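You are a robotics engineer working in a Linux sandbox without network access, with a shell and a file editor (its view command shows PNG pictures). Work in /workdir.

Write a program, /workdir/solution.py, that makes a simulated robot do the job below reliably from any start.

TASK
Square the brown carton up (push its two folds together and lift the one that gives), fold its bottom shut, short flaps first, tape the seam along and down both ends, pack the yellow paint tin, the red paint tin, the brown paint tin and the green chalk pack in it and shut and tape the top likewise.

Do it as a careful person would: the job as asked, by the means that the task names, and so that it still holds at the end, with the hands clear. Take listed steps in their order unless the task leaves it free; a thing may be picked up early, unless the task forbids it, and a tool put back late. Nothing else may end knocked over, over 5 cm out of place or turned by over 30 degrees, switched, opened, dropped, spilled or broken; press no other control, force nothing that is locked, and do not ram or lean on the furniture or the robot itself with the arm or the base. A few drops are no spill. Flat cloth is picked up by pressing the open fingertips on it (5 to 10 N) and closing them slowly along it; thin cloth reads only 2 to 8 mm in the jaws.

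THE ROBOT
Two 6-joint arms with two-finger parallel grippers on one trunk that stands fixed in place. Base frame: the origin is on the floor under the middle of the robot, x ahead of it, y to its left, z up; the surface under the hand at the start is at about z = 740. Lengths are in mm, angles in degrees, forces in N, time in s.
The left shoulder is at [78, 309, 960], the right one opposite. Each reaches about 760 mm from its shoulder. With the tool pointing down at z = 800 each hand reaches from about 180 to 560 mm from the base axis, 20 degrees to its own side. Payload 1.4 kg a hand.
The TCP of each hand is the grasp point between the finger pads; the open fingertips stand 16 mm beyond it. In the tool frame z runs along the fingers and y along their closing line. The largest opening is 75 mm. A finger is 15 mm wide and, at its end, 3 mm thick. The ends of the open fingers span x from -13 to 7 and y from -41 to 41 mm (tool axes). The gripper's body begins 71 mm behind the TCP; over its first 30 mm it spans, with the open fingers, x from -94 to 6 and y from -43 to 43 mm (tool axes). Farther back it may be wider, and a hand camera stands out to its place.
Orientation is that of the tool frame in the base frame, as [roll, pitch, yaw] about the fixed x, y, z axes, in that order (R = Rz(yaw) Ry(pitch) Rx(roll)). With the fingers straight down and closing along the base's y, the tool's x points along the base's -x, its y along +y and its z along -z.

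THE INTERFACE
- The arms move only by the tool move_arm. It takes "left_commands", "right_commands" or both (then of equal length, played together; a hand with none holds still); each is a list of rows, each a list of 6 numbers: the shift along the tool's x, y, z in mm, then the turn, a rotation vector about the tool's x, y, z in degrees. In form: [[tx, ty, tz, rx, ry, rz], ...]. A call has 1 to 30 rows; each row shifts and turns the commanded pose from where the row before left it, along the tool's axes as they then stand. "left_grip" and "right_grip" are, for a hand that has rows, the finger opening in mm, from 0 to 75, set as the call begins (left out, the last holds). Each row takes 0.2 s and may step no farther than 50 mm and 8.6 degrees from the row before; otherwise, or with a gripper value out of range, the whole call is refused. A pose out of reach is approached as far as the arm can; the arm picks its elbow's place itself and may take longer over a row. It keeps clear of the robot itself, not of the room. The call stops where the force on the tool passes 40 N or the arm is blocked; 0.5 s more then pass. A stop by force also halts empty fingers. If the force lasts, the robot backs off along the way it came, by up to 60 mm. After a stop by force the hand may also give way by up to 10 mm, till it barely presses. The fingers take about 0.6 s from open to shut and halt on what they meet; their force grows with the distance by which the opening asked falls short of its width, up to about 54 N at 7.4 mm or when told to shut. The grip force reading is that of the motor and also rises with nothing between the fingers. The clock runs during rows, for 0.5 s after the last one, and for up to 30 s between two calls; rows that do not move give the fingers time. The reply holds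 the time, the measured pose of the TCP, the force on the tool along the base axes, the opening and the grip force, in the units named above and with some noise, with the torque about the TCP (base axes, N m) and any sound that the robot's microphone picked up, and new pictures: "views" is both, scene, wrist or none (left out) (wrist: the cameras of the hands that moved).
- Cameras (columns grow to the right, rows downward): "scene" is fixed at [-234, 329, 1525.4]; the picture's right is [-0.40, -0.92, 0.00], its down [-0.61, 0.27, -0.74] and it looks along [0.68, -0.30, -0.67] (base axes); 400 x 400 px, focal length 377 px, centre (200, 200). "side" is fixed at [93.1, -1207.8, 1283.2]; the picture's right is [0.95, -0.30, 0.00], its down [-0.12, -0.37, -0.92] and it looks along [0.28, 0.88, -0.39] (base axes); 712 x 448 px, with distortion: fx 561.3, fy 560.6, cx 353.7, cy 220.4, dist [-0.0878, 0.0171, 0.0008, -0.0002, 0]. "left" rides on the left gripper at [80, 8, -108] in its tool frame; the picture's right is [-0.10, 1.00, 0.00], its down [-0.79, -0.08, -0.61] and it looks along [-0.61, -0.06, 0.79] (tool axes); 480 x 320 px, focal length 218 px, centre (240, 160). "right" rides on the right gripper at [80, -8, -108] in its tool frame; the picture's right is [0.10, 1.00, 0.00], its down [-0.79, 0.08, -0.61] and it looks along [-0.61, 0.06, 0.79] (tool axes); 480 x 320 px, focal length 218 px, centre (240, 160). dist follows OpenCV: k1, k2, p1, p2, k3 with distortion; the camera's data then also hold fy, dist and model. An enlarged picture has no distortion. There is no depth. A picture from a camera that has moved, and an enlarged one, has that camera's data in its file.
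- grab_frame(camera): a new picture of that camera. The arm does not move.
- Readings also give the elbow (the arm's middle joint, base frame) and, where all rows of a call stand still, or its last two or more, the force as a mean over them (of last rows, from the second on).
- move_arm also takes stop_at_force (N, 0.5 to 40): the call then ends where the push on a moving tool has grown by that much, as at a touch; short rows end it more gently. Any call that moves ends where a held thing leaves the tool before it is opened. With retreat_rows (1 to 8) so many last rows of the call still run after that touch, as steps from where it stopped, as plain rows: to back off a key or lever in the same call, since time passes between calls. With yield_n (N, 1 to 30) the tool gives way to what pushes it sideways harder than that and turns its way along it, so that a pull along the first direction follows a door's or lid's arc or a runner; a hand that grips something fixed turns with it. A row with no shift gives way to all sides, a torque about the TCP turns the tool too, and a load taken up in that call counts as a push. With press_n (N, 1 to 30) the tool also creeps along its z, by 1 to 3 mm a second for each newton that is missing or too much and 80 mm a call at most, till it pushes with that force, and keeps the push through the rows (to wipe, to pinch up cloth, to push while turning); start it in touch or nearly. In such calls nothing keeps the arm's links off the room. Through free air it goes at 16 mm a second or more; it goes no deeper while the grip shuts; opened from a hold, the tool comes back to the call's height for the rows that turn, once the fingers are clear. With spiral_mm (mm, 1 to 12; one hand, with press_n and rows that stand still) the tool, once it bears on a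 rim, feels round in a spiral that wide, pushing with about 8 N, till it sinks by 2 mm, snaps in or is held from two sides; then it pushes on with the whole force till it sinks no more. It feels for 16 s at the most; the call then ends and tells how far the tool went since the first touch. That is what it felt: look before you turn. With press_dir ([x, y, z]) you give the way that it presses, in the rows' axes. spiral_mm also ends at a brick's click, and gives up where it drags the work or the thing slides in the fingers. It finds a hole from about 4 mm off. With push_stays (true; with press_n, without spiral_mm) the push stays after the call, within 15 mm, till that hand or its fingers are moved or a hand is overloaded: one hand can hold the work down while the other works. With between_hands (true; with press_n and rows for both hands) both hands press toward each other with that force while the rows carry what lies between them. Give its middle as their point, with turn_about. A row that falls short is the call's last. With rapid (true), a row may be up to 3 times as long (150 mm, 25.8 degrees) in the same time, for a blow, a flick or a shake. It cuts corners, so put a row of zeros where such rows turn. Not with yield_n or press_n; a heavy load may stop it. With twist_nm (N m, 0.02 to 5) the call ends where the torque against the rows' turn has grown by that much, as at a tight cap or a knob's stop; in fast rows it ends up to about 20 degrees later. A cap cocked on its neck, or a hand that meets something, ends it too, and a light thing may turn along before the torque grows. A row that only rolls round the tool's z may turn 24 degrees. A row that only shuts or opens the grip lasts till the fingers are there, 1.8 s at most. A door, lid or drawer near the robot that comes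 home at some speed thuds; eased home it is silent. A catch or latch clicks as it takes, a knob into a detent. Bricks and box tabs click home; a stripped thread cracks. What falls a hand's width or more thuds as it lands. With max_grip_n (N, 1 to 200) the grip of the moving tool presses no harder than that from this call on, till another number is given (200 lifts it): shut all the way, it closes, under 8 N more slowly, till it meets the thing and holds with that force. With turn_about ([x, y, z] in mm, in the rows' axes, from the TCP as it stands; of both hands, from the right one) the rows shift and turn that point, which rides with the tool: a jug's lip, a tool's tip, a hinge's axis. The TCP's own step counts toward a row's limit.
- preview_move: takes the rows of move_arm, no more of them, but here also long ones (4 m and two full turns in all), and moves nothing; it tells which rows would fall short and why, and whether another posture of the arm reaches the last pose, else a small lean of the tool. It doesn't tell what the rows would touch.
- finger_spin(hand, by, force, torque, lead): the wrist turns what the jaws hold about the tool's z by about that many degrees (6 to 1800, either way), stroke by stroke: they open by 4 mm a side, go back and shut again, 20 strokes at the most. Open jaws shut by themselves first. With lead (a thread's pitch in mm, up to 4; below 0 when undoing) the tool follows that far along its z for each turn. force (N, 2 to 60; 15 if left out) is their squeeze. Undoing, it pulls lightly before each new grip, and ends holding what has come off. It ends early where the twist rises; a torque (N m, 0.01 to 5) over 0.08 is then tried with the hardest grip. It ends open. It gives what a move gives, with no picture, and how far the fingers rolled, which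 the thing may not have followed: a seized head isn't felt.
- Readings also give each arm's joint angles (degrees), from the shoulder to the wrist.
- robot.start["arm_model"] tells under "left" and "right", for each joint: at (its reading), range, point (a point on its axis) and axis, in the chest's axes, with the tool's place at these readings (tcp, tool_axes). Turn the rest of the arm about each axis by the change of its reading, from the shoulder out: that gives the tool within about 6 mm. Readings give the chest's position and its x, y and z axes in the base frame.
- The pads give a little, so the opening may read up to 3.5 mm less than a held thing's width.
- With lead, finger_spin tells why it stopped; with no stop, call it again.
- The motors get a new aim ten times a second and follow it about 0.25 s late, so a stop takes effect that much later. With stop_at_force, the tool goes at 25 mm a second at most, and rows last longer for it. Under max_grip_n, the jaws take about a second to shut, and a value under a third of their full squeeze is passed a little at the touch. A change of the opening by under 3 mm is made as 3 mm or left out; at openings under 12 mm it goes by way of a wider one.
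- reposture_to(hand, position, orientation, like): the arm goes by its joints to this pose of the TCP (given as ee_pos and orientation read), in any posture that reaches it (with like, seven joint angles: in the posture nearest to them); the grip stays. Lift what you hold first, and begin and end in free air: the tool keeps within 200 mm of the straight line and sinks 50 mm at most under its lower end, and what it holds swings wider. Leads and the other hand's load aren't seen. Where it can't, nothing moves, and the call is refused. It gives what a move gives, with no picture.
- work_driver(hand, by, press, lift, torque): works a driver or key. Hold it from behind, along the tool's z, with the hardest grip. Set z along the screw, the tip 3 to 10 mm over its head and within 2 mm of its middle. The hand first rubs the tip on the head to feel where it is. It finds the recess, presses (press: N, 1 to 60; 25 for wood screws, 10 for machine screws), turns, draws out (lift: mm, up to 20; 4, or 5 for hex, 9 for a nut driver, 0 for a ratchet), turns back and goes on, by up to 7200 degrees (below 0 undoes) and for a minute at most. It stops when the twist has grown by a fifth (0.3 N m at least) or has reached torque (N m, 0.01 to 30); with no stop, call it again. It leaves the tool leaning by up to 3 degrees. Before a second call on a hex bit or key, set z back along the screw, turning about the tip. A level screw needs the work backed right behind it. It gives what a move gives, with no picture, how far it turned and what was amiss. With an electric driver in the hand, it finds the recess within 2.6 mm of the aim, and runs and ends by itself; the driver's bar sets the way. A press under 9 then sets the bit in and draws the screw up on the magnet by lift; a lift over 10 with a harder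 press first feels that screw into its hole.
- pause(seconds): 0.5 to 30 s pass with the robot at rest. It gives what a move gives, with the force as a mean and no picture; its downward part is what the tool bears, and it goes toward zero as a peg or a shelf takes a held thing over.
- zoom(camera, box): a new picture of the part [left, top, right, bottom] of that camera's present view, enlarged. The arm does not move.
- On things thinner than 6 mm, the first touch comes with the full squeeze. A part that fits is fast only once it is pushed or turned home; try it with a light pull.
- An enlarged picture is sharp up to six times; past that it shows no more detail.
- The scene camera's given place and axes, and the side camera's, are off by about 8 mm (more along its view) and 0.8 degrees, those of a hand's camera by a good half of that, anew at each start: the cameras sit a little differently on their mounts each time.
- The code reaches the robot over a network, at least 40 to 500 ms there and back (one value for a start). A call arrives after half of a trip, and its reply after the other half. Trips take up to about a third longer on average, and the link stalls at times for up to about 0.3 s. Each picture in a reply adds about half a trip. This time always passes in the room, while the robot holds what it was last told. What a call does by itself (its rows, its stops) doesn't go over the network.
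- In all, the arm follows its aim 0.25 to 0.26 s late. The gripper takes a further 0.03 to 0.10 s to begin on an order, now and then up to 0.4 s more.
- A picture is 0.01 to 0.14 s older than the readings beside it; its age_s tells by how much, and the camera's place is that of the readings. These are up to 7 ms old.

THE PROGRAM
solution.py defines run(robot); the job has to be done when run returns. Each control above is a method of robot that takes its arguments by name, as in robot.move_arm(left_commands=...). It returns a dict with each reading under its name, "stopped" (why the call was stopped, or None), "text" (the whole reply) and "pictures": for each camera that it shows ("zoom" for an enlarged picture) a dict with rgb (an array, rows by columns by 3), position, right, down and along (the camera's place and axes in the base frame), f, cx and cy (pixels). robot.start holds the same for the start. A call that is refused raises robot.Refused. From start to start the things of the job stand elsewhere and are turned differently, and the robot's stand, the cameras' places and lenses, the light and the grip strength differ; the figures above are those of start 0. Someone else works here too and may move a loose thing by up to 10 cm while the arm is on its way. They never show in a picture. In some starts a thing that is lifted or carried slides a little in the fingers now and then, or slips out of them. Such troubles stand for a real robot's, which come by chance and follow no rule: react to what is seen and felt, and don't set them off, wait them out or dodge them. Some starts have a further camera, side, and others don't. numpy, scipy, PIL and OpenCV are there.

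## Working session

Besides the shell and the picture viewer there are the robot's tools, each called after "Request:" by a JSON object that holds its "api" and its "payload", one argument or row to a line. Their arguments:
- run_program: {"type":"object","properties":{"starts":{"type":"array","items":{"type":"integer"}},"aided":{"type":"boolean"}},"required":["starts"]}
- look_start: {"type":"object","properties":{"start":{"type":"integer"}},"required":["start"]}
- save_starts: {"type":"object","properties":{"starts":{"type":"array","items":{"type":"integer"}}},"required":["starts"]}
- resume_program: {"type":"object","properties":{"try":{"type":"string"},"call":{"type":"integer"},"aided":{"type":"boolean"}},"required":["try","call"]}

Start 0 reads:
time_s: 0.0
left_ee_pos: [280.0, 433.6, 974.3]
left_orientation: [179.4, -0.5, -179.9]
left_contact_force: [-0.7, -0.5, 0.1]
left_moment: [-0.01, -0.02, 0.0]
left_gripper_width: 75.1
left_finger_force: 0.1
left_joint angles: [-26.4, 5.3, 0.0, 100.4, 74.4, 90.8, -26.3]
left_elbow: [100.1, 320.0, 1223.0]
right_ee_pos: [338.6, -253.2, 990.2]
right_orientation: [-179.5, -0.9, -179.8]
right_contact_force: [-0.3, -0.4, -0.2]
right_moment: [0.03, 0.01, -0.01]
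right_gripper_width: 75.1
right_finger_force: 0.1
right_joint angles: [8.5, 12.7, 0.0, 88.2, 80.0, 90.4, 8.3]
right_elbow: [137.0, -288.1, 1218.2]
chest position: [-0.1, -0.1, 960.1]
chest axes: [[1.0, 0.0, 0.0], [0.0, 1.0, 0.0], [0.0, 0.0, 1.0]]
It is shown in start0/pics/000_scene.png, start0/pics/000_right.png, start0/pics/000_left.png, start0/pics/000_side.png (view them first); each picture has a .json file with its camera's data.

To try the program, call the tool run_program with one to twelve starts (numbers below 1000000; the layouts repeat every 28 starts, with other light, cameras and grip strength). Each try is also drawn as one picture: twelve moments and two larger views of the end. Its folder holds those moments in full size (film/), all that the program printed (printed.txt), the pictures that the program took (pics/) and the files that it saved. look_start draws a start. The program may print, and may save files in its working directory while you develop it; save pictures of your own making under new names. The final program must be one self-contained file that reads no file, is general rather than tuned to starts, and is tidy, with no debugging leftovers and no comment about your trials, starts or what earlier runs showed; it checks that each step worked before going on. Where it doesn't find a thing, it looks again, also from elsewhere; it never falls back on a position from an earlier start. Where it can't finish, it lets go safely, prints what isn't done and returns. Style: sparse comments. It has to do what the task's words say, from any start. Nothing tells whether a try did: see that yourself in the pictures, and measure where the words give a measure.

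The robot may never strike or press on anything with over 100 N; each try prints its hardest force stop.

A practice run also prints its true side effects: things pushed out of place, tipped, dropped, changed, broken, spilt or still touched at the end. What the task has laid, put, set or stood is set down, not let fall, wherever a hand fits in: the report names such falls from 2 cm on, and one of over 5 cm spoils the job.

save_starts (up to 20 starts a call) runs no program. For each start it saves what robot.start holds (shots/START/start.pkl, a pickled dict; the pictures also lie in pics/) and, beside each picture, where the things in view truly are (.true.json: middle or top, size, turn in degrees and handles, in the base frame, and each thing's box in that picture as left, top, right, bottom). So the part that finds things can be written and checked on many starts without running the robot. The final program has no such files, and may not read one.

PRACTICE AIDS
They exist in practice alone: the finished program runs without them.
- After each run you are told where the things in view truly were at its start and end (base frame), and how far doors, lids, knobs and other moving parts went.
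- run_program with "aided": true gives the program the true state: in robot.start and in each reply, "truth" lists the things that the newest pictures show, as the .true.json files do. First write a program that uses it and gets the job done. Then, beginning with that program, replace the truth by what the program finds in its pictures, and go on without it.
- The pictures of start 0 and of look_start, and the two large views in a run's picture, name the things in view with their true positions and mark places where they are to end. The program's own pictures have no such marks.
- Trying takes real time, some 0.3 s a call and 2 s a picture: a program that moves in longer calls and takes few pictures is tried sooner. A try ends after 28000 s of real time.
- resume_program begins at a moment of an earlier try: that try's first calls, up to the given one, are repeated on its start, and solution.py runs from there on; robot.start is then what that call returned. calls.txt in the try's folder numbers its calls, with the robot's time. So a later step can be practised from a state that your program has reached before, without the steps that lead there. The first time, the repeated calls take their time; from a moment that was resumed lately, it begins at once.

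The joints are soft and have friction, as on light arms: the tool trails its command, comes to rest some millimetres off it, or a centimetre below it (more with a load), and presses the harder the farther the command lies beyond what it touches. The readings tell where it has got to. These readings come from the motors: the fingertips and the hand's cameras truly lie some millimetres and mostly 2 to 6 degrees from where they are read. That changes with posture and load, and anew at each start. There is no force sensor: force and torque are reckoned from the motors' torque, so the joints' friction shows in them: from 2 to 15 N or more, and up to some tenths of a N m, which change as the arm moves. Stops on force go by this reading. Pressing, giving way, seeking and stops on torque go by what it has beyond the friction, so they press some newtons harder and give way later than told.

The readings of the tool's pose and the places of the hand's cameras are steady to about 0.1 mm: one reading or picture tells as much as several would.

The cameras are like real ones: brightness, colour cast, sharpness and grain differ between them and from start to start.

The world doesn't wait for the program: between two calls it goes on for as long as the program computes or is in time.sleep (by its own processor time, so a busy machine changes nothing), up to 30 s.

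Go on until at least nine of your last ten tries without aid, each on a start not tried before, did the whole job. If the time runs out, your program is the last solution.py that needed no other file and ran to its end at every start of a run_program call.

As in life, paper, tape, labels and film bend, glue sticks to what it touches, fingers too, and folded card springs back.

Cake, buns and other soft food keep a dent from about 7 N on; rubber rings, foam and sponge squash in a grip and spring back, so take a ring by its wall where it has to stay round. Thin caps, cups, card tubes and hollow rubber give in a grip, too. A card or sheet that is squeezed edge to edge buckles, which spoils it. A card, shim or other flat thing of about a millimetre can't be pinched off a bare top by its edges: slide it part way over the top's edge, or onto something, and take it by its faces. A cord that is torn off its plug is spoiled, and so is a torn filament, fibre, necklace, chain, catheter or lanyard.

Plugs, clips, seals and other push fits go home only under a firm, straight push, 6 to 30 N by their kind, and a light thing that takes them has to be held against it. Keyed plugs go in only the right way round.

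```bash
cd /workdir; ls -laR . | head -60; cat start0/pics/*.json; nproc; free -g; python3 -V
```

```text
.:
total 16
drwxr-xr-x  4 agent agent 4096 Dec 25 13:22 .
drwxr-xr-x 22 root  root  4096 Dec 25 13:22 ..
drwxr-xr-x  2 agent agent 4096 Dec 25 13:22 pics
drwxr-xr-x  3 agent agent 4096 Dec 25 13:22 start0

./pics:
total 8
drwxr-xr-x 2 agent agent 4096 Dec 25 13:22 .
drwxr-xr-x 4 agent agent 4096 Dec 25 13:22 ..

./start0:
total 12
drwxr-xr-x 3 agent agent 4096 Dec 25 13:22 .
drwxr-xr-x 4 agent agent 4096 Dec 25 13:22 ..
drwxr-xr-x 2 agent agent 4096 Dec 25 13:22 pics

./start0/pics:
total 1188
drwxr-xr-x 2 agent agent   4096 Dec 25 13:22 .
drwxr-xr-x 3 agent agent   4096 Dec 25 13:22 ..
-rw-r--r-- 1 agent agent    197 Jan  1  1970 000_left.json
-rw-r--r-- 1 agent agent 225280 Jan  1  1970 000_left.png
-rw-r--r-- 1 agent agent    198 Jan  1  1970 000_right.json
-rw-r--r-- 1 agent agent 227729 Jan  1  1970 000_right.png
-rw-r--r-- 1 agent agent    197 Jan  1  1970 000_scene.json
-rw-r--r-- 1 agent agent 242180 Jan  1  1970 000_scene.png
-rw-r--r-- 1 agent agent    276 Jan  1  1970 000_side.json
-rw-r--r-- 1 agent agent 488633 Jan  1  1970 000_side.png
{"position": [201.1, 441.0, 1083.0], "right": [0.0959, 0.9954, 0.0102], "down": [0.7923, -0.0825, 0.6046], "along": [0.6026, -0.0499, -0.7965], "f": 217.5, "cx": 240.0, "cy": 160.0, "age_s": 0.089}{"position": [259.6, -260.3, 1099.8], "right": [-0.1013, 0.9948, -0.0068], "down": [0.7969, 0.0852, 0.5981], "along": [0.5956, 0.0552, -0.8013], "f": 217.5, "cx": 240.0, "cy": 160.0, "age_s": 0.099}{"position": [-234.0, 329.0, 1525.4], "right": [-0.4027, -0.9153, 0.0], "down": [-0.6132, 0.2698, -0.7425], "along": [0.6796, -0.299, -0.6699], "f": 377.3, "cx": 200.0, "cy": 200.0, "age_s": 0.101}{"position": [93.1, -1207.8, 1283.2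], "right": [0.9538, -0.3005, 0.0], "down": [-0.1158, -0.3675, -0.9228], "along": [0.2773, 0.8801, -0.3853], "f": 561.3, "cx": 353.7, "cy": 220.4, "fy": 560.6, "dist": [-0.0878, 0.0171, 0.0008, -0.0002, 0], "model": "radial", "age_s": 0.101}2
               total        used        free      shared  buff/cache   available
Mem:               3           0           3           0           0           3
Swap:              0           0           0
Python 3.13.15
```

View /workdir/start0/pics/000_scene.png

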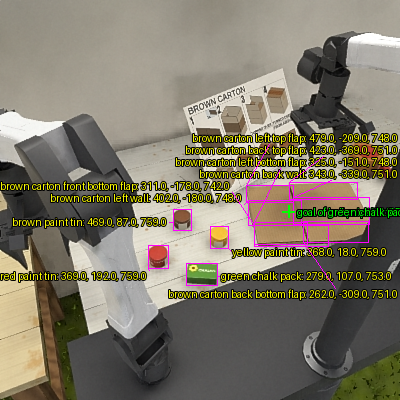

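View /workdir/start0/pics/000_side.png

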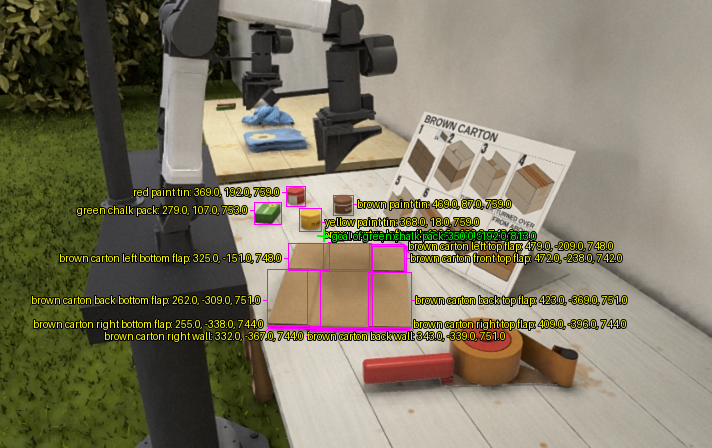

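View /workdir/start0/pics/000_left.png

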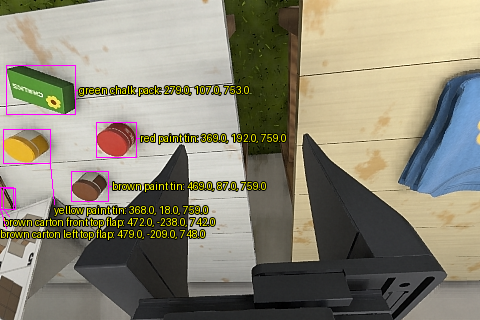

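View /workdir/start0/pics/000_right.png

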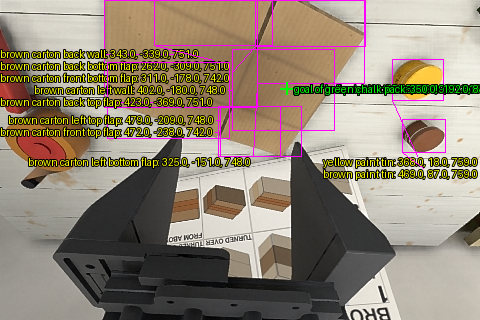

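Request:
{"api": "save_starts", "payload": {
  "starts": [0,1,2,3,4,5,6,7,8,9,10,11,12,13,14,15,16,17,18,19]
}}

```text
shots/0: start.pkl, pics/000_scene.true.json, pics/000_right.true.json, pics/000_left.true.json, pics/000_side.true.json
shots/1: start.pkl, pics/000_scene.true.json, pics/000_right.true.json, pics/000_left.true.json, pics/000_side.true.json
shots/2: start.pkl, pics/000_scene.true.json, pics/000_right.true.json, pics/000_left.true.json, pics/000_side.true.json
shots/3: start.pkl, pics/000_scene.true.json, pics/000_right.true.json, pics/000_left.true.json, pics/000_side.true.json
shots/4: start.pkl, pics/000_scene.true.json, pics/000_right.true.json, pics/000_left.true.json, pics/000_side.true.json
shots/5: start.pkl, pics/000_scene.true.json, pics/000_right.true.json, pics/000_left.true.json, pics/000_side.true.json
shots/6: start.pkl, pics/000_scene.true.json, pics/000_right.true.json, pics/000_left.true.json, pics/000_side.true.json
shots/7: start.pkl, pics/000_scene.true.json, pics/000_right.true.json, pics/000_left.true.json, pics/000_side.true.json
shots/8: start.pkl, pics/000_scene.true.json, pics/000_right.true.json, pics/000_left.true.json, pics/000_side.true.json
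shots/9: start.pkl, pics/000_scene.true.json, pics/000_right.true.json, pics/000_left.true.json, pics/000_side.true.json
shots/10: start.pkl, pics/000_scene.true.json, pics/000_right.true.json, pics/000_left.true.json, pics/000_side.true.json
shots/11: start.pkl, pics/000_scene.true.json, pics/000_right.true.json, pics/000_left.true.json, pics/000_side.true.json
shots/12: start.pkl, pics/000_scene.true.json, pics/000_right.true.json, pics/000_left.true.json, pics/000_side.true.json
shots/13: start.pkl, pics/000_scene.true.json, pics/000_right.true.json, pics/000_left.true.json, pics/000_side.true.json
shots/14: start.pkl, pics/000_scene.true.json, pics/000_right.true.json, pics/000_left.true.json, pics/000_side.true.json
shots/15: start.pkl, pics/000_scene.true.json, pics/000_right.true.json, pics/000_left.true.json, pics/000_side.true.json
shots/16: start.pkl, pics/000_scene.true.json, pics/000_right.true.json, pics/000_left.true.json, pics/000_side.true.json
shots/17: start.pkl, pics/000_scene.true.json, pics/000_right.true.json, pics/000_left.true.json, pics/000_side.true.json
shots/18: start.pkl, pics/000_scene.true.json, pics/000_right.true.json, pics/000_left.true.json, pics/000_side.true.json
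shots/19: start.pkl, pics/000_scene.true.json, pics/000_right.true.json, pics/000_left.true.json, pics/000_side.true.json
```

```bash
cd /workdir; ls -R shots | head -40; cat shots/0/pics/*side*.true.json; python3 -c "
import pickle
d=pickle.load(open('shots/0/start.pkl','rb'))
for k,v in d.items():
    if k=='pictures':
        for c,p in v.items(): print(c,{a:(b if a!='rgb' else b.shape) for a,b in p.items()})
    else: print(k,':',v)
"; pip list 2>/dev/null
```

```text
shots:
0
1
10
11
12
13
14
15
16
17
18
19
2
3
4
5
6
7
8
9

shots/0:
pics
start.pkl

shots/0/pics:
000_left.json
000_left.png
000_left.true.json
000_right.json
000_right.png
000_right.true.json
000_scene.json
000_scene.png
000_scene.true.json
000_side.json
000_side.png
000_side.true.json

{"time_s": 0.0, "things": [{"name": "yellow paint tin", "centre": [368.0, 18.0, 759.0], "size": [50.0, 50.0, 38.0], "yaw": 62.0, "tilt": 0, "foot_top_z": [740.0, 778.0], "box": [299, 208, 321, 231]}, {"name": "brown carton inside", "top": [350.0, -192.0, 813.0], "size": [188.0, 128.0], "yaw": -110.0}, {"name": "red paint tin", "centre": [369.0, 192.0, 759.0], "size": [50.0, 50.0, 38.0], "yaw": 145.0, "tilt": 0, "foot_top_z": [740.0, 778.0], "box": [286, 186, 305, 206]}, {"name": "brown paint tin", "centre": [469.0, 87.0, 759.0], "size": [50.0, 50.0, 38.0], "yaw": 75.0, "tilt": 0, "foot_top_z": [740.0, 778.0], "box": [333, 195, 353, 215]}, {"name": "green chalk pack", "centre": [279.0, 107.0, 753.0], "size": [75.0, 45.0, 26.0], "yaw": -117.0, "tilt": 0, "foot_top_z": [740.0, 766.0], "box": [254, 202, 281, 224]}, {"name": "brown carton back wall", "centre": [343.0, -339.0, 751.0], "moves": "turns", "axis": [-0.94, 0.35, 0.0], "pivot": [307.0, -433.0, 749.0], "now": 178.0, "shut_open": [90.0, 0.0], "box": [307, 269, 372,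 328]}, {"name": "brown carton back bottom flap", "centre": [262.0, -309.0, 751.0], "handles": [[225.0, -329.0, 751.0]], "moves": "turns", "axis": [-0.35, -0.94, 0.0], "pivot": [295.0, -321.0, 751.0], "now": 0.0, "shut_open": [90.0, 0.0], "box": [267, 269, 320, 326]}, {"name": "brown carton left wall", "centre": [402.0, -180.0, 748.0], "moves": "turns", "axis": [-0.94, 0.35, 0.0], "pivot": [378.0, -245.0, 749.0], "now": 2.0, "shut_open": [90.0, 0.0], "box": [323, 243, 371, 271]}, {"name": "brown carton front bottom flap", "centre": [311.0, -178.0, 742.0], "handles": [[296.0, -138.0, 742.0]], "moves": "turns", "axis": [0.35, 0.94, 0.0], "pivot": [344.0, -190.0, 742.0], "now": 0.0, "shut_open": [90.0, 0.0]}, {"name": "brown carton left bottom flap", "centre": [325.0, -151.0, 748.0], "handles": [[291.0, -162.0, 749.0]], "moves": "turns", "axis": [-0.35, -0.94, 0.03], "pivot": [358.0, -163.0, 748.0], "now": 0.0, "shut_open": [90.0, 0.0], "box": [288, 243, 329, 270]}, {"name": "brown carton right wall", "centre": [332.0, -367.0, 744.0], "moves": "turns", "axis": [-0.94, 0.35, 0.0], "pivot": [356.0, -302.0, 743.0], "now": 2.0, "shut_open": [90.0, 0.0], "box": [310, 327, 367, 330]}, {"name": "brown carton right bottom flap", "centre": [255.0, -338.0, 744.0], "handles": [[237.0, -308.0, 743.0]], "moves": "turns", "axis": [0.35, 0.94, -0.03], "pivot": [288.0, -351.0, 744.0], "now": -0.0, "shut_open": [90.0, 0.0], "box": [270, 325, 310, 328]}, {"name": "brown carton back top flap", "centre": [423.0, -369.0, 751.0], "handles": [[449.0, -379.0, 751.0]], "moves": "turns", "axis": [0.35, 0.94, 0.0], "pivot": [390.0, -357.0, 751.0], "now": 0.0, "shut_open": [90.0, 0.0], "box": [368, 272, 411, 328]}, {"name": "brown carton front top flap", "centre": [472.0, -238.0, 742.0], "handles": [[498.0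, -248.0, 742.0]], "moves": "turns", "axis": [-0.35, -0.94, 0.0], "pivot": [439.0, -226.0, 742.0], "now": 0.0, "shut_open": [90.0, 0.0], "box": [372, 246, 406, 272]}, {"name": "brown carton left top flap", "centre": [479.0, -209.0, 748.0], "handles": [[505.0, -218.0, 748.0]], "moves": "turns", "axis": [0.35, 0.94, -0.03], "pivot": [446.0, -196.0, 748.0], "now": 0.0, "shut_open": [90.0, 0.0], "box": [369, 244, 404, 272]}, {"name": "brown carton right top flap", "centre": [409.0, -396.0, 744.0], "handles": [[435.0, -406.0, 744.0]], "moves": "turns", "axis": [-0.35, -0.94, 0.03], "pivot": [376.0, -384.0, 744.0], "now": -0.0, "shut_open": [90.0, 0.0], "box": [367, 327, 409, 330]}]}stopped : None
text : time_s: 0.0
left_ee_pos: [280.0, 433.6, 974.3]
left_orientation: [179.4, -0.5, -179.9]
left_contact_force: [-0.7, -0.5, 0.1]
left_moment: [-0.01, -0.02, 0.0]
left_gripper_width: 75.1
left_finger_force: 0.1
left_joint angles: [-26.4, 5.3, 0.0, 100.4, 74.4, 90.8, -26.3]
left_elbow: [100.1, 320.0, 1223.0]
right_ee_pos: [338.6, -253.2, 990.2]
right_orientation: [-179.5, -0.9, -179.8]
right_contact_force: [-0.3, -0.4, -0.2]
right_moment: [0.03, 0.01, -0.01]
right_gripper_width: 75.1
right_finger_force: 0.1
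right_joint angles: [8.5, 12.7, 0.0, 88.2, 80.0, 90.4, 8.3]
right_elbow: [137.0, -288.1, 1218.2]
chest position: [-0.1, -0.1, 960.1]
chest axes: [[1.0, 0.0, 0.0], [0.0, 1.0, 0.0], [0.0, 0.0, 1.0]]
time_s : 0.0
left_ee_pos : [280.0, 433.6, 974.3]
left_orientation : [179.4, -0.5, -179.9]
left_contact_force : [-0.7, -0.5, 0.1]
left_moment : [-0.01, -0.02, 0.0]
left_gripper_width : 75.1
left_finger_force : 0.1
left_joint angles : [-26.4, 5.3, 0.0, 100.4, 74.4, 90.8, -26.3]
left_elbow : [100.1, 320.0, 1223.0]
right_ee_pos : [338.6, -253.2, 990.2]
right_orientation : [-179.5, -0.9, -179.8]
right_contact_force : [-0.3, -0.4, -0.2]
right_moment : [0.03, 0.01, -0.01]
right_gripper_width : 75.1
right_finger_force : 0.1
right_joint angles : [8.5, 12.7, 0.0, 88.2, 80.0, 90.4, 8.3]
right_elbow : [137.0, -288.1, 1218.2]
chest position : [-0.1, -0.1, 960.1]
chest axes : [[1.0, 0.0, 0.0], [0.0, 1.0, 0.0], [0.0, 0.0, 1.0]]
scene {'position': array([-234. ,  329. , 1525.4]), 'right': array([-0.4027, -0.9153,  0.    ]), 'down': array([-0.6132,  0.2698, -0.7425]), 'along': array([ 0.6796, -0.299 , -0.6699]), 'f': 377.3, 'cx': 200.0, 'cy': 200.0, 'age_s': 0.101, 'rgb': (400, 400, 3)}
right {'position': array([ 259.6, -260.3, 1099.8]), 'right': array([-0.1013,  0.9948, -0.0068]), 'down': array([0.7969, 0.0852, 0.5981]), 'along': array([ 0.5956,  0.0552, -0.8013]), 'f': 217.5, 'cx': 240.0, 'cy': 160.0, 'age_s': 0.099, 'rgb': (320, 480, 3)}
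left {'position': array([ 201.1,  441. , 1083. ]), 'right': array([0.0959, 0.9954, 0.0102]), 'down': array([ 0.7923, -0.0825,  0.6046]), 'along': array([ 0.6026, -0.0499, -0.7965]), 'f': 217.5, 'cx': 240.0, 'cy': 160.0, 'age_s': 0.089, 'rgb': (320, 480, 3)}
side {'position': array([   93.1, -1207.8,  1283.2]), 'right': array([ 0.9538, -0.3005,  0.    ]), 'down': array([-0.1158, -0.3675, -0.9228]), 'along': array([ 0.2773,  0.8801, -0.3853]), 'f': 561.3, 'cx': 353.7, 'cy': 220.4, 'fy': 560.6, 'dist': array([-0.0878,  0.0171,  0.0008, -0.0002,  0.    ]), 'model': 'radial', 'age_s': 0.101, 'rgb': (448, 712, 3)}
arm_model : {'left': {'at': [-26.42, 5.35, 0.0, 100.42, 74.36, 90.78, -26.31], 'range': [[-148.0, 173.0], [-88.0, 118.0], [0.0, 0.0], [2.0, 175.0], [-88.0, 88.0], [2.0, 178.0], [-118.0, 118.0]], 'point': [[60.0, 300.0, -40.9], [77.9, 308.9, 0.0], [77.9, 308.9, 0.0], [100.0, 319.8, 262.9], [325.7, 432.0, 254.0], [360.9, 449.5, 179.9], [325.3, 432.3, 144.7]], 'axis': [[0.0, 0.0, -1.0], [-0.445, 0.8955, 0.0], [0.0, 0.0, 0.0], [-0.445, 0.8955, 0.0], [-0.445, 0.8955, 0.0], [0.8955, 0.445, -0.0023], [0.0081, -0.0113, 0.9999]], 'slides': [False, False, False, False, False, False, False], 'tcp': [280.2, 433.7, 14.1], 'tool_axes': [[-1.0, -0.002, 0.0081], [-0.0019, 0.9999, 0.0113], [-0.0081, 0.0113, -0.9999]]}, 'right': {'at': [8.47, 12.72, 0.0, 88.25, 80.04, 90.35, 8.26], 'range': [[-148.0, 173.0], [-88.0, 118.0], [0.0, 0.0], [2.0, 175.0], [-88.0, 88.0], [2.0, 178.0], [-118.0, 118.0]], 'point': [[60.0, -300.0, -40.9], [79.8, -297.0, 0.0], [79.8, -297.0, 0.0], [137.3, -288.5, 257.5], [386.5, -251.3, 269.8], [424.3, -245.7, 195.1], [384.6, -251.9, 160.5]], 'axis': [[0.0, 0.0, 1.0], [-0.1474, 0.9891, 0.0], [0.0, 0.0, 0.0], [-0.1474, 0.9891, 0.0], [-0.1474, 0.9891, 0.0], [-0.9889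, -0.1473, 0.0176], [-0.0165, -0.0087, -0.9998]], 'slides': [False, False, False, False, False, False, False], 'tcp': [338.5, -253.2, 30.3], 'tool_axes': [[-0.9999, -0.0038, 0.0165], [-0.0039, 1.0, -0.0086], [-0.0165, -0.0087, -0.9998]]}}
```

Request:
{"api": "save_starts", "payload": {
  "starts": [20,21,22,23,24,25,26,27,28,29,30,31]
}}

```text
shots/20: start.pkl, pics/000_scene.true.json, pics/000_right.true.json, pics/000_left.true.json, pics/000_side.true.json
shots/21: start.pkl, pics/000_scene.true.json, pics/000_right.true.json, pics/000_left.true.json, pics/000_side.true.json
shots/22: start.pkl, pics/000_scene.true.json, pics/000_right.true.json, pics/000_left.true.json, pics/000_side.true.json
shots/23: start.pkl, pics/000_scene.true.json, pics/000_right.true.json, pics/000_left.true.json, pics/000_side.true.json
shots/24: start.pkl, pics/000_scene.true.json, pics/000_right.true.json, pics/000_left.true.json, pics/000_side.true.json
shots/25: start.pkl, pics/000_scene.true.json, pics/000_right.true.json, pics/000_left.true.json, pics/000_side.true.json
shots/26: start.pkl, pics/000_scene.true.json, pics/000_right.true.json, pics/000_left.true.json, pics/000_side.true.json
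shots/27: start.pkl, pics/000_scene.true.json, pics/000_right.true.json, pics/000_left.true.json, pics/000_side.true.json
shots/28: start.pkl, pics/000_scene.true.json, pics/000_right.true.json, pics/000_left.true.json, pics/000_side.true.json
shots/29: start.pkl, pics/000_scene.true.json, pics/000_right.true.json, pics/000_left.true.json, pics/000_side.true.json
shots/30: start.pkl, pics/000_scene.true.json, pics/000_right.true.json, pics/000_left.true.json, pics/000_side.true.json
shots/31: start.pkl, pics/000_scene.true.json, pics/000_right.true.json, pics/000_left.true.json, pics/000_side.true.json
```

```bash
cd /workdir; mkdir -p tools scratch; cat > tools/mont.py <<'E'
import sys
from PIL import Image, ImageDraw
def mont(files, out, cols=4, scale=1.0, labels=None):
    ims=[Image.open(f).convert('RGB') if isinstance(f,str) else f for f in files]
    ims=[i.resize((int(i.width*scale),int(i.height*scale)),Image.LANCZOS) for i in ims]
    w=max(i.width for i in ims);h=max(i.height for i in ims)
    rows=(len(ims)+cols-1)//cols
    M=Image.new('RGB',(w*cols,h*rows))
    for k,i in enumerate(ims):
        M.paste(i,((k%cols)*w,(k//cols)*h))
        l=labels[k] if labels else (files[k].split('/')[-1] if isinstance(files[k],str) else str(k))
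        d=ImageDraw.Draw(M); d.rectangle([(k%cols)*w,(k//cols)*h,(k%cols)*w+7*len(l),(k//cols)*h+12],fill=(0,0,0)); d.text(((k%cols)*w+2,(k//cols)*h),l,fill=(255,255,0))
    M.save(out)
if __name__=='__main__':
    out=sys.argv[1];cols=int(sys.argv[2]);sc=float(sys.argv[3])
    mont(sys.argv[4:],out,cols,sc)
E
python3 -c "
import sys; sys.path.insert(0,'tools')
from mont import mont
mont([f'shots/{i}/pics/000_scene.png' for i in range(16)],'scratch/a.png',4,1,[str(i) for i in range(16)])
"
python3 - <<'E'
import json,glob,pickle
for s in range(32):
    T={}
    for f in glob.glob(f'shots/{s}/pics/*.true.json'):
        for t in json.load(open(f))['things']: T[t['name']]=t
    d=pickle.load(open(f'shots/{s}/start.pkl','rb'))
    print(s,list(d['pictures']),d['left_ee_pos'],d['right_ee_pos'],d['pictures']['scene']['position'])
    print('   ',[(n,t.get('centre',t.get('top')),t.get('size'),t.get('yaw')) for n,t in T.items() if 'flap' not in n and 'wall' not in n])
E
```

```text
0 ['scene', 'right', 'left', 'side'] [280.0, 433.6, 974.3] [338.6, -253.2, 990.2] [-234.   329.  1525.4]
    [('yellow paint tin', [368.0, 18.0, 759.0], [50.0, 50.0, 38.0], 62.0), ('brown carton inside', [350.0, -192.0, 813.0], [188.0, 128.0], -110.0), ('red paint tin', [369.0, 192.0, 759.0], [50.0, 50.0, 38.0], 145.0), ('brown paint tin', [469.0, 87.0, 759.0], [50.0, 50.0, 38.0], 75.0), ('green chalk pack', [279.0, 107.0, 753.0], [75.0, 45.0, 26.0], -117.0)]
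1 ['scene', 'right', 'left', 'side'] [297.9, 402.0, 950.7] [352.7, -233.3, 993.7] [ -78.4  314.  1584.9]
    [('brown carton', [385.0, -263.0, 742.0], [200.0, 101.0, 4.0], -16.0), ('yellow paint tin', [330.0, 47.0, 759.0], [50.0, 50.0, 38.0], -167.0), ('brown carton inside', [373.0, -306.0, 813.0], [188.0, 128.0], -16.0), ('red paint tin', [389.0, -61.0, 759.0], [50.0, 50.0, 38.0], 134.0), ('brown paint tin', [468.0, 123.0, 759.0], [50.0, 50.0, 38.0], 118.0), ('green chalk pack', [378.0, 167.0, 753.0], [75.0, 45.0, 26.0], 123.0), ('red tape gun', [479.0, -561.0, 769.0], [307.0, 125.0, 58.0], -12.0)]
2 ['scene', 'right', 'left', 'side'] [340.6, 203.0, 951.8] [264.1, -66.0, 990.8] [ 229.7 -820.  1399.6]
    [('brown carton', [351.0, -74.0, 742.0], [200.0, 101.0, 4.0], -88.0), ('yellow paint tin', [592.0, 59.0, 759.0], [50.0, 50.0, 38.0], 168.0), ('brown carton inside', [307.0, -76.0, 813.0], [188.0, 128.0], -88.0), ('red paint tin', [454.0, 216.0, 759.0], [50.0, 50.0, 38.0], 146.0), ('brown paint tin', [361.0, 132.0, 759.0], [50.0, 50.0, 38.0], -132.0), ('green chalk pack', [470.0, 106.0, 753.0], [75.0, 45.0, 26.0], -173.0)]
3 ['scene', 'right', 'left', 'side'] [233.4, 490.7, 1015.3] [310.7, -113.0, 953.0] [ 436.6 -627.4 1486.6]
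    [('brown carton', [495.0, -48.0, 742.0], [200.0, 101.0, 4.0], -97.0), ('yellow paint tin', [517.0, 207.0, 759.0], [50.0, 50.0, 38.0], -108.0), ('brown carton inside', [451.0, -43.0, 813.0], [188.0, 128.0], -97.0), ('red paint tin', [504.0, 114.0, 759.0], [50.0, 50.0, 38.0], 166.0), ('brown paint tin', [593.0, 173.0, 759.0], [50.0, 50.0, 38.0], -179.0), ('green chalk pack', [582.0, 327.0, 753.0], [75.0, 45.0, 26.0], -18.0)]
4 ['scene', 'right', 'left', 'side'] [350.1, 487.9, 951.8] [353.2, -178.5, 951.9] [ 118.6 -893.9 1830. ]
    [('yellow paint tin', [412.0, -17.0, 759.0], [50.0, 50.0, 38.0], -178.0), ('brown carton inside', [325.0, -160.0, 813.0], [188.0, 128.0], -90.0), ('red paint tin', [554.0, 7.0, 759.0], [50.0, 50.0, 38.0], 107.0), ('brown paint tin', [445.0, 180.0, 759.0], [50.0, 50.0, 38.0], 11.0), ('green chalk pack', [361.0, 83.0, 753.0], [75.0, 45.0, 26.0], -141.0)]
5 ['scene', 'right', 'left', 'side'] [301.7, 255.1, 952.7] [272.6, -29.5, 952.5] [ 283.6 -671.2 1463. ]
    [('brown carton', [522.0, 48.0, 742.0], [200.0, 101.0, 4.0], -91.0), ('yellow paint tin', [366.0, 205.0, 759.0], [50.0, 50.0, 38.0], -86.0), ('brown carton inside', [478.0, 49.0, 813.0], [188.0, 128.0], -91.0), ('red paint tin', [386.0, 310.0, 759.0], [50.0, 50.0, 38.0], 104.0), ('brown paint tin', [290.0, 126.0, 759.0], [50.0, 50.0, 38.0], -154.0), ('green chalk pack', [600.0, 218.0, 753.0], [75.0, 45.0, 26.0], 178.0)]
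6 ['scene', 'right', 'left', 'side'] [311.7, 243.1, 991.7] [271.3, -39.0, 951.6] [ 301.1 -587.3 1551.9]
    [('brown carton', [420.0, -60.0, 742.0], [200.0, 101.0, 4.0], -90.0), ('yellow paint tin', [457.0, 199.0, 759.0], [50.0, 50.0, 38.0], 2.0), ('brown carton inside', [375.0, -60.0, 813.0], [188.0, 128.0], -90.0), ('red paint tin', [604.0, 130.0, 759.0], [50.0, 50.0, 38.0], -175.0), ('brown paint tin', [474.0, 302.0, 759.0], [50.0, 50.0, 38.0], -159.0), ('green chalk pack', [342.0, 296.0, 753.0], [75.0, 45.0, 26.0], -70.0)]
7 ['scene', 'right', 'left', 'side'] [294.6, 410.3, 969.8] [325.4, -226.5, 986.8] [-190.   409.8 1595.9]
    [('brown carton', [297.0, -180.0, 742.0], [200.0, 101.0, 4.0], -63.0), ('yellow paint tin', [468.0, -109.0, 759.0], [50.0, 50.0, 38.0], 124.0), ('brown carton inside', [257.0, -200.0, 813.0], [188.0, 128.0], -63.0), ('red paint tin', [393.0, 74.0, 759.0], [50.0, 50.0, 38.0], -12.0), ('brown paint tin', [487.0, -19.0, 759.0], [50.0, 50.0, 38.0], 145.0), ('green chalk pack', [314.0, 137.0, 753.0], [75.0, 45.0, 26.0], 75.0)]
8 ['scene', 'right', 'left', 'side'] [328.0, 223.0, 951.8] [324.2, -83.6, 952.3] [ 123.5 -601.6 1478.6]
    [('brown carton', [432.0, -101.0, 742.0], [200.0, 101.0, 4.0], -107.0), ('yellow paint tin', [497.0, 205.0, 759.0], [50.0, 50.0, 38.0], 14.0), ('brown carton inside', [389.0, -89.0, 813.0], [188.0, 128.0], -107.0), ('red paint tin', [591.0, 226.0, 759.0], [50.0, 50.0, 38.0], -89.0), ('brown paint tin', [416.0, 64.0, 759.0], [50.0, 50.0, 38.0], -45.0), ('green chalk pack', [330.0, 215.0, 753.0], [75.0, 45.0, 26.0], 101.0)]
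9 ['scene', 'right', 'left', 'side'] [339.6, 508.4, 952.8] [306.6, -135.3, 1014.8] [  -63.1 -1348.9  1846.2]
    [('yellow paint tin', [633.0, 81.0, 759.0], [50.0, 50.0, 38.0], 119.0), ('brown carton inside', [326.0, -137.0, 813.0], [188.0, 128.0], -93.0), ('red paint tin', [493.0, 170.0, 759.0], [50.0, 50.0, 38.0], 118.0), ('brown paint tin', [473.0, 68.0, 759.0], [50.0, 50.0, 38.0], -53.0), ('green chalk pack', [317.0, 46.0, 753.0], [75.0, 45.0, 26.0], 7.0)]
10 ['scene', 'right', 'left', 'side'] [299.9, 146.4, 977.5] [308.1, -126.5, 952.2] [  -12.8 -1078.3  2100.7]
    [('yellow paint tin', [596.0, 237.0, 759.0], [50.0, 50.0, 38.0], 115.0), ('brown carton inside', [475.0, -110.0, 813.0], [188.0, 128.0], -90.0), ('red paint tin', [499.0, 28.0, 759.0], [50.0, 50.0, 38.0], -18.0), ('brown paint tin', [413.0, 65.0, 759.0], [50.0, 50.0, 38.0], -165.0), ('green chalk pack', [389.0, 174.0, 753.0], [75.0, 45.0, 26.0], -36.0)]
11 ['scene', 'right', 'left', 'side'] [320.6, 99.3, 952.9] [344.9, -184.5, 952.9] [   4.1 -738.9 1346.5]
    [('brown carton', [361.0, -160.0, 742.0], [200.0, 101.0, 4.0], -95.0), ('yellow paint tin', [477.0, 31.0, 759.0], [50.0, 50.0, 38.0], 102.0), ('brown carton inside', [316.0, -156.0, 813.0], [188.0, 128.0], -95.0), ('red paint tin', [423.0, 111.0, 759.0], [50.0, 50.0, 38.0], -177.0), ('brown paint tin', [326.0, 27.0, 759.0], [50.0, 50.0, 38.0], -120.0), ('green chalk pack', [522.0, 198.0, 753.0], [75.0, 45.0, 26.0], 24.0)]
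12 ['scene', 'right', 'left', 'side'] [362.0, 164.4, 951.9] [314.2, -115.8, 985.7] [  87.3 -734.2 1329.2]
    [('brown carton', [392.0, -131.0, 742.0], [200.0, 101.0, 4.0], -75.0), ('yellow paint tin', [470.0, 42.0, 759.0], [50.0, 50.0, 38.0], -58.0), ('brown carton inside', [348.0, -143.0, 813.0], [188.0, 128.0], -75.0), ('red paint tin', [591.0, 39.0, 759.0], [50.0, 50.0, 38.0], -122.0), ('brown paint tin', [303.0, 66.0, 759.0], [50.0, 50.0, 38.0], -123.0), ('green chalk pack', [304.0, 265.0, 753.0], [75.0, 45.0, 26.0], -140.0)]
13 ['scene', 'right', 'left', 'side'] [282.0, 434.3, 982.0] [364.6, -218.9, 976.2] [ 645.8  567.7 1601.2]
    [('brown carton', [403.0, -201.0, 742.0], [200.0, 101.0, 4.0], -97.0), ('yellow paint tin', [542.0, 79.0, 759.0], [50.0, 50.0, 38.0], 51.0), ('brown carton inside', [359.0, -196.0, 813.0], [188.0, 128.0], -97.0), ('red paint tin', [265.0, 135.0, 759.0], [50.0, 50.0, 38.0], 76.0), ('brown paint tin', [444.0, 207.0, 759.0], [50.0, 50.0, 38.0], 149.0), ('green chalk pack', [273.0, -32.0, 753.0], [75.0, 45.0, 26.0], -69.0)]
14 ['scene', 'right', 'left', 'side'] [242.0, 486.5, 987.4] [311.1, -118.4, 953.1] [ -18.8 -858.8 1676.2]
    [('brown carton', [445.0, -75.0, 742.0], [200.0, 101.0, 4.0], -68.0), ('yellow paint tin', [555.0, 319.0, 759.0], [50.0, 50.0, 38.0], -62.0), ('brown carton inside', [403.0, -92.0, 813.0], [188.0, 128.0], -68.0), ('red paint tin', [398.0, 211.0, 759.0], [50.0, 50.0, 38.0], -160.0), ('brown paint tin', [506.0, 186.0, 759.0], [50.0, 50.0, 38.0], -164.0), ('green chalk pack', [656.0, 103.0, 753.0], [75.0, 45.0, 26.0], 73.0)]
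15 ['scene', 'right', 'left', 'side'] [350.1, 182.5, 952.0] [314.1, -112.4, 952.1] [ 162.1 -665.9 1407.5]
    [('brown carton', [522.0, -98.0, 742.0], [200.0, 101.0, 4.0], -106.0), ('yellow paint tin', [654.0, 166.0, 759.0], [50.0, 50.0, 38.0], -15.0), ('brown carton inside', [479.0, -86.0, 813.0], [188.0, 128.0], -106.0), ('red paint tin', [504.0, 137.0, 759.0], [50.0, 50.0, 38.0], 4.0), ('brown paint tin', [751.0, 244.0, 759.0], [50.0, 50.0, 38.0], -104.0), ('green chalk pack', [408.0, 116.0, 753.0], [75.0, 45.0, 26.0], 134.0)]
16 ['scene', 'right', 'left', 'side'] [281.8, 440.5, 950.4] [359.5, -243.1, 951.9] [  65.9  797.5 1825.3]
    [('brown carton', [509.0, -181.0, 742.0], [200.0, 101.0, 4.0], -76.0), ('yellow paint tin', [616.0, 27.0, 759.0], [50.0, 50.0, 38.0], -165.0), ('brown carton inside', [466.0, -192.0, 813.0], [188.0, 128.0], -76.0), ('red paint tin', [412.0, -1.0, 759.0], [50.0, 50.0, 38.0], -94.0), ('brown paint tin', [636.0, 148.0, 759.0], [50.0, 50.0, 38.0], 147.0), ('green chalk pack', [424.0, 99.0, 753.0], [75.0, 45.0, 26.0], 3.0)]
17 ['scene', 'right', 'left', 'side'] [285.4, 171.4, 989.1] [319.7, -91.2, 952.9] [ 757.4 -476.8 1541.9]
    [('brown carton', [299.0, -123.0, 742.0], [200.0, 101.0, 4.0], -78.0), ('yellow paint tin', [255.0, 219.0, 759.0], [50.0, 50.0, 38.0], -130.0), ('brown carton inside', [255.0, -132.0, 813.0], [188.0, 128.0], -78.0), ('red paint tin', [466.0, 113.0, 759.0], [50.0, 50.0, 38.0], -176.0), ('brown paint tin', [476.0, 261.0, 759.0], [50.0, 50.0, 38.0], 17.0), ('green chalk pack', [320.0, 54.0, 753.0], [75.0, 45.0, 26.0], -169.0), ('carton leaflet', [733.0, -201.0, 873.0], [420.0, 193.0, 265.0], -96.0)]
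18 ['scene', 'right', 'left', 'side'] [304.7, 133.7, 1009.0] [298.6, -153.1, 1013.0] [  24.9 -712.3 1406.2]
    [('brown carton', [344.0, -132.0, 742.0], [200.0, 101.0, 4.0], -95.0), ('yellow paint tin', [515.0, 28.0, 759.0], [50.0, 50.0, 38.0], 136.0), ('brown carton inside', [299.0, -129.0, 813.0], [188.0, 128.0], -95.0), ('red paint tin', [524.0, 180.0, 759.0], [50.0, 50.0, 38.0], 123.0), ('brown paint tin', [359.0, 157.0, 759.0], [50.0, 50.0, 38.0], 54.0), ('green chalk pack', [254.0, 94.0, 753.0], [75.0, 45.0, 26.0], 123.0)]
19 ['scene', 'right', 'left', 'side'] [347.8, 181.0, 953.2] [318.6, -104.7, 973.6] [ 184.6 -652.1 1315.6]
    [('brown carton', [499.0, -46.0, 742.0], [200.0, 101.0, 4.0], -88.0), ('yellow paint tin', [579.0, 183.0, 759.0], [50.0, 50.0, 38.0], 48.0), ('brown carton inside', [455.0, -48.0, 813.0], [188.0, 128.0], -88.0), ('red paint tin', [663.0, 174.0, 759.0], [50.0, 50.0, 38.0], -99.0), ('brown paint tin', [476.0, 119.0, 759.0], [50.0, 50.0, 38.0], 180.0), ('green chalk pack', [417.0, 236.0, 753.0], [75.0, 45.0, 26.0], -93.0)]
20 ['scene', 'right', 'left', 'side'] [259.6, 468.9, 998.2] [299.1, -149.0, 992.2] [ 134.9 -759.7 1845.2]
    [('brown carton', [429.0, -110.0, 742.0], [200.0, 101.0, 4.0], 10.0), ('yellow paint tin', [593.0, 124.0, 759.0], [50.0, 50.0, 38.0], -49.0), ('brown carton inside', [436.0, -154.0, 813.0], [188.0, 128.0], 10.0), ('red paint tin', [365.0, 180.0, 759.0], [50.0, 50.0, 38.0], -156.0), ('brown paint tin', [584.0, 248.0, 759.0], [50.0, 50.0, 38.0], -100.0), ('green chalk pack', [308.0, 79.0, 753.0], [75.0, 45.0, 26.0], -107.0)]
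21 ['scene', 'right', 'left', 'side'] [330.1, 518.6, 953.6] [348.4, -185.2, 952.5] [  84.   708.9 1943. ]
    [('brown carton', [471.0, -133.0, 742.0], [200.0, 101.0, 4.0], -54.0), ('yellow paint tin', [691.0, 28.0, 759.0], [50.0, 50.0, 38.0], 111.0), ('brown carton inside', [435.0, -159.0, 813.0], [188.0, 128.0], -54.0), ('red paint tin', [446.0, 88.0, 759.0], [50.0, 50.0, 38.0], -7.0), ('brown paint tin', [544.0, 158.0, 759.0], [50.0, 50.0, 38.0], 18.0), ('green chalk pack', [543.0, 246.0, 753.0], [75.0, 45.0, 26.0], -28.0), ('red tape gun', [579.0, -447.0, 769.0], [307.0, 125.0, 58.0], 5.0)]
22 ['scene', 'right', 'left', 'side'] [297.0, 153.8, 1013.3] [309.0, -126.1, 952.3] [ 741.1  -45.9 2104.9]
    [('brown carton', [431.0, -86.0, 742.0], [200.0, 101.0, 4.0], -89.0), ('yellow paint tin', [446.0, 144.0, 759.0], [50.0, 50.0, 38.0], 32.0), ('brown carton inside', [387.0, -87.0, 813.0], [188.0, 128.0], -89.0), ('red paint tin', [575.0, 233.0, 759.0], [50.0, 50.0, 38.0], -71.0), ('brown paint tin', [301.0, 122.0, 759.0], [50.0, 50.0, 38.0], 94.0), ('green chalk pack', [640.0, 99.0, 753.0], [75.0, 45.0, 26.0], -87.0)]
23 ['scene', 'right', 'left', 'side'] [280.8, 435.4, 995.7] [354.3, -172.8, 952.8] [ 149.9  553.1 1660.2]
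    [('brown carton', [453.0, -166.0, 742.0], [200.0, 101.0, 4.0], -38.0), ('yellow paint tin', [502.0, 21.0, 759.0], [50.0, 50.0, 38.0], -177.0), ('brown carton inside', [425.0, -201.0, 813.0], [188.0, 128.0], -38.0), ('red paint tin', [367.0, 17.0, 759.0], [50.0, 50.0, 38.0], 145.0), ('brown paint tin', [456.0, 95.0, 759.0], [50.0, 50.0, 38.0], -21.0), ('green chalk pack', [573.0, 146.0, 753.0], [75.0, 45.0, 26.0], -127.0)]
24 ['scene', 'right', 'left', 'side'] [306.2, 131.0, 952.1] [303.1, -139.8, 986.5] [ 266.2 -702.4 1641.9]
    [('brown carton', [410.0, -172.0, 742.0], [200.0, 101.0, 4.0], -63.0), ('yellow paint tin', [373.0, 165.0, 759.0], [50.0, 50.0, 38.0], 62.0), ('brown carton inside', [371.0, -192.0, 813.0], [188.0, 128.0], -63.0), ('red paint tin', [485.0, 96.0, 759.0], [50.0, 50.0, 38.0], -162.0), ('brown paint tin', [391.0, 65.0, 759.0], [50.0, 50.0, 38.0], 37.0), ('green chalk pack', [667.0, 80.0, 753.0], [75.0, 45.0, 26.0], 6.0)]
25 ['scene', 'right', 'left', 'side'] [326.8, 331.1, 992.8] [268.3, -54.4, 952.4] [ 844.5  581.2 1426.9]
    [('brown carton', [446.0, -42.0, 742.0], [200.0, 101.0, 4.0], -90.0), ('yellow paint tin', [543.0, 288.0, 759.0], [50.0, 50.0, 38.0], -73.0), ('brown carton inside', [402.0, -42.0, 813.0], [188.0, 128.0], -90.0), ('red paint tin', [284.0, 329.0, 759.0], [50.0, 50.0, 38.0], -76.0), ('brown paint tin', [351.0, 206.0, 759.0], [50.0, 50.0, 38.0], -119.0), ('green chalk pack', [421.0, 353.0, 753.0], [75.0, 45.0, 26.0], -150.0)]
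26 ['scene', 'right', 'left', 'side'] [276.8, 186.0, 1027.5] [261.5, -75.2, 1017.4] [ 289.  -712.2 1376.2]
    [('brown carton', [402.0, -84.0, 742.0], [200.0, 101.0, 4.0], -96.0), ('yellow paint tin', [597.0, 287.0, 759.0], [50.0, 50.0, 38.0], 5.0), ('brown carton inside', [357.0, -79.0, 813.0], [188.0, 128.0], -96.0), ('red paint tin', [446.0, 190.0, 759.0], [50.0, 50.0, 38.0], 86.0), ('brown paint tin', [513.0, 114.0, 759.0], [50.0, 50.0, 38.0], -83.0), ('green chalk pack', [359.0, 308.0, 753.0], [75.0, 45.0, 26.0], 71.0)]
27 ['scene', 'right', 'left', 'side'] [342.5, 504.3, 954.4] [289.7, -165.0, 1024.1] [ 277.9 -736.1 1446.1]
    [('yellow paint tin', [460.0, 284.0, 759.0], [50.0, 50.0, 38.0], -92.0), ('brown carton inside', [411.0, -193.0, 813.0], [188.0, 128.0], -66.0), ('red paint tin', [390.0, -5.0, 759.0], [50.0, 50.0, 38.0], -99.0), ('brown paint tin', [444.0, 182.0, 759.0], [50.0, 50.0, 38.0], -39.0), ('green chalk pack', [536.0, 22.0, 753.0], [75.0, 45.0, 26.0], -137.0), ('folded painting shirt', [534.0, 836.0, 750.0], [189.0, 229.0, 21.0], -91.0)]
28 ['scene', 'right', 'left', 'side'] [324.9, 74.9, 954.4] [281.1, -177.6, 990.6] [ 363.  -834.8 1335. ]
    [('brown carton', [391.0, -208.0, 742.0], [200.0, 101.0, 4.0], -110.0), ('yellow paint tin', [368.0, 18.0, 759.0], [50.0, 50.0, 38.0], 62.0), ('brown carton inside', [350.0, -192.0, 813.0], [188.0, 128.0], -110.0), ('red paint tin', [369.0, 192.0, 759.0], [50.0, 50.0, 38.0], 145.0), ('brown paint tin', [469.0, 87.0, 759.0], [50.0, 50.0, 38.0], 75.0), ('green chalk pack', [279.0, 107.0, 753.0], [75.0, 45.0, 26.0], -117.0)]
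29 ['scene', 'right', 'left', 'side'] [271.1, 38.8, 953.8] [310.0, -244.5, 1009.4] [ -189.6 -1215.8  1882.5]
    [('brown carton', [385.0, -263.0, 742.0], [200.0, 101.0, 4.0], -16.0), ('yellow paint tin', [330.0, 47.0, 759.0], [50.0, 50.0, 38.0], -167.0), ('brown carton inside', [373.0, -306.0, 813.0], [188.0, 128.0], -16.0), ('red paint tin', [389.0, -61.0, 759.0], [50.0, 50.0, 38.0], 134.0), ('brown paint tin', [468.0, 123.0, 759.0], [50.0, 50.0, 38.0], 118.0), ('green chalk pack', [378.0, 167.0, 753.0], [75.0, 45.0, 26.0], 123.0), ('red tape gun', [479.0, -561.0, 769.0], [307.0, 125.0, 58.0], -12.0)]
30 ['scene', 'right', 'left', 'side'] [306.4, 131.9, 982.4] [320.9, -97.6, 952.0] [  -48.6 -1438.8  1739.7]
    [('brown carton', [351.0, -74.0, 742.0], [200.0, 101.0, 4.0], -88.0), ('yellow paint tin', [592.0, 59.0, 759.0], [50.0, 50.0, 38.0], 168.0), ('brown carton inside', [307.0, -76.0, 813.0], [188.0, 128.0], -88.0), ('red paint tin', [454.0, 216.0, 759.0], [50.0, 50.0, 38.0], 146.0), ('brown paint tin', [361.0, 132.0, 759.0], [50.0, 50.0, 38.0], -132.0), ('green chalk pack', [470.0, 106.0, 753.0], [75.0, 45.0, 26.0], -173.0)]
31 ['scene', 'right', 'left', 'side'] [236.1, 493.6, 1015.8] [266.4, -60.5, 952.2] [ 249.7 -746.7 1836. ]
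    [('brown carton', [495.0, -48.0, 742.0], [200.0, 101.0, 4.0], -97.0), ('yellow paint tin', [517.0, 207.0, 759.0], [50.0, 50.0, 38.0], -108.0), ('brown carton inside', [451.0, -43.0, 813.0], [188.0, 128.0], -97.0), ('red paint tin', [504.0, 114.0, 759.0], [50.0, 50.0, 38.0], 166.0), ('brown paint tin', [593.0, 173.0, 759.0], [50.0, 50.0, 38.0], -179.0), ('green chalk pack', [582.0, 327.0, 753.0], [75.0, 45.0, 26.0], -18.0)]
```

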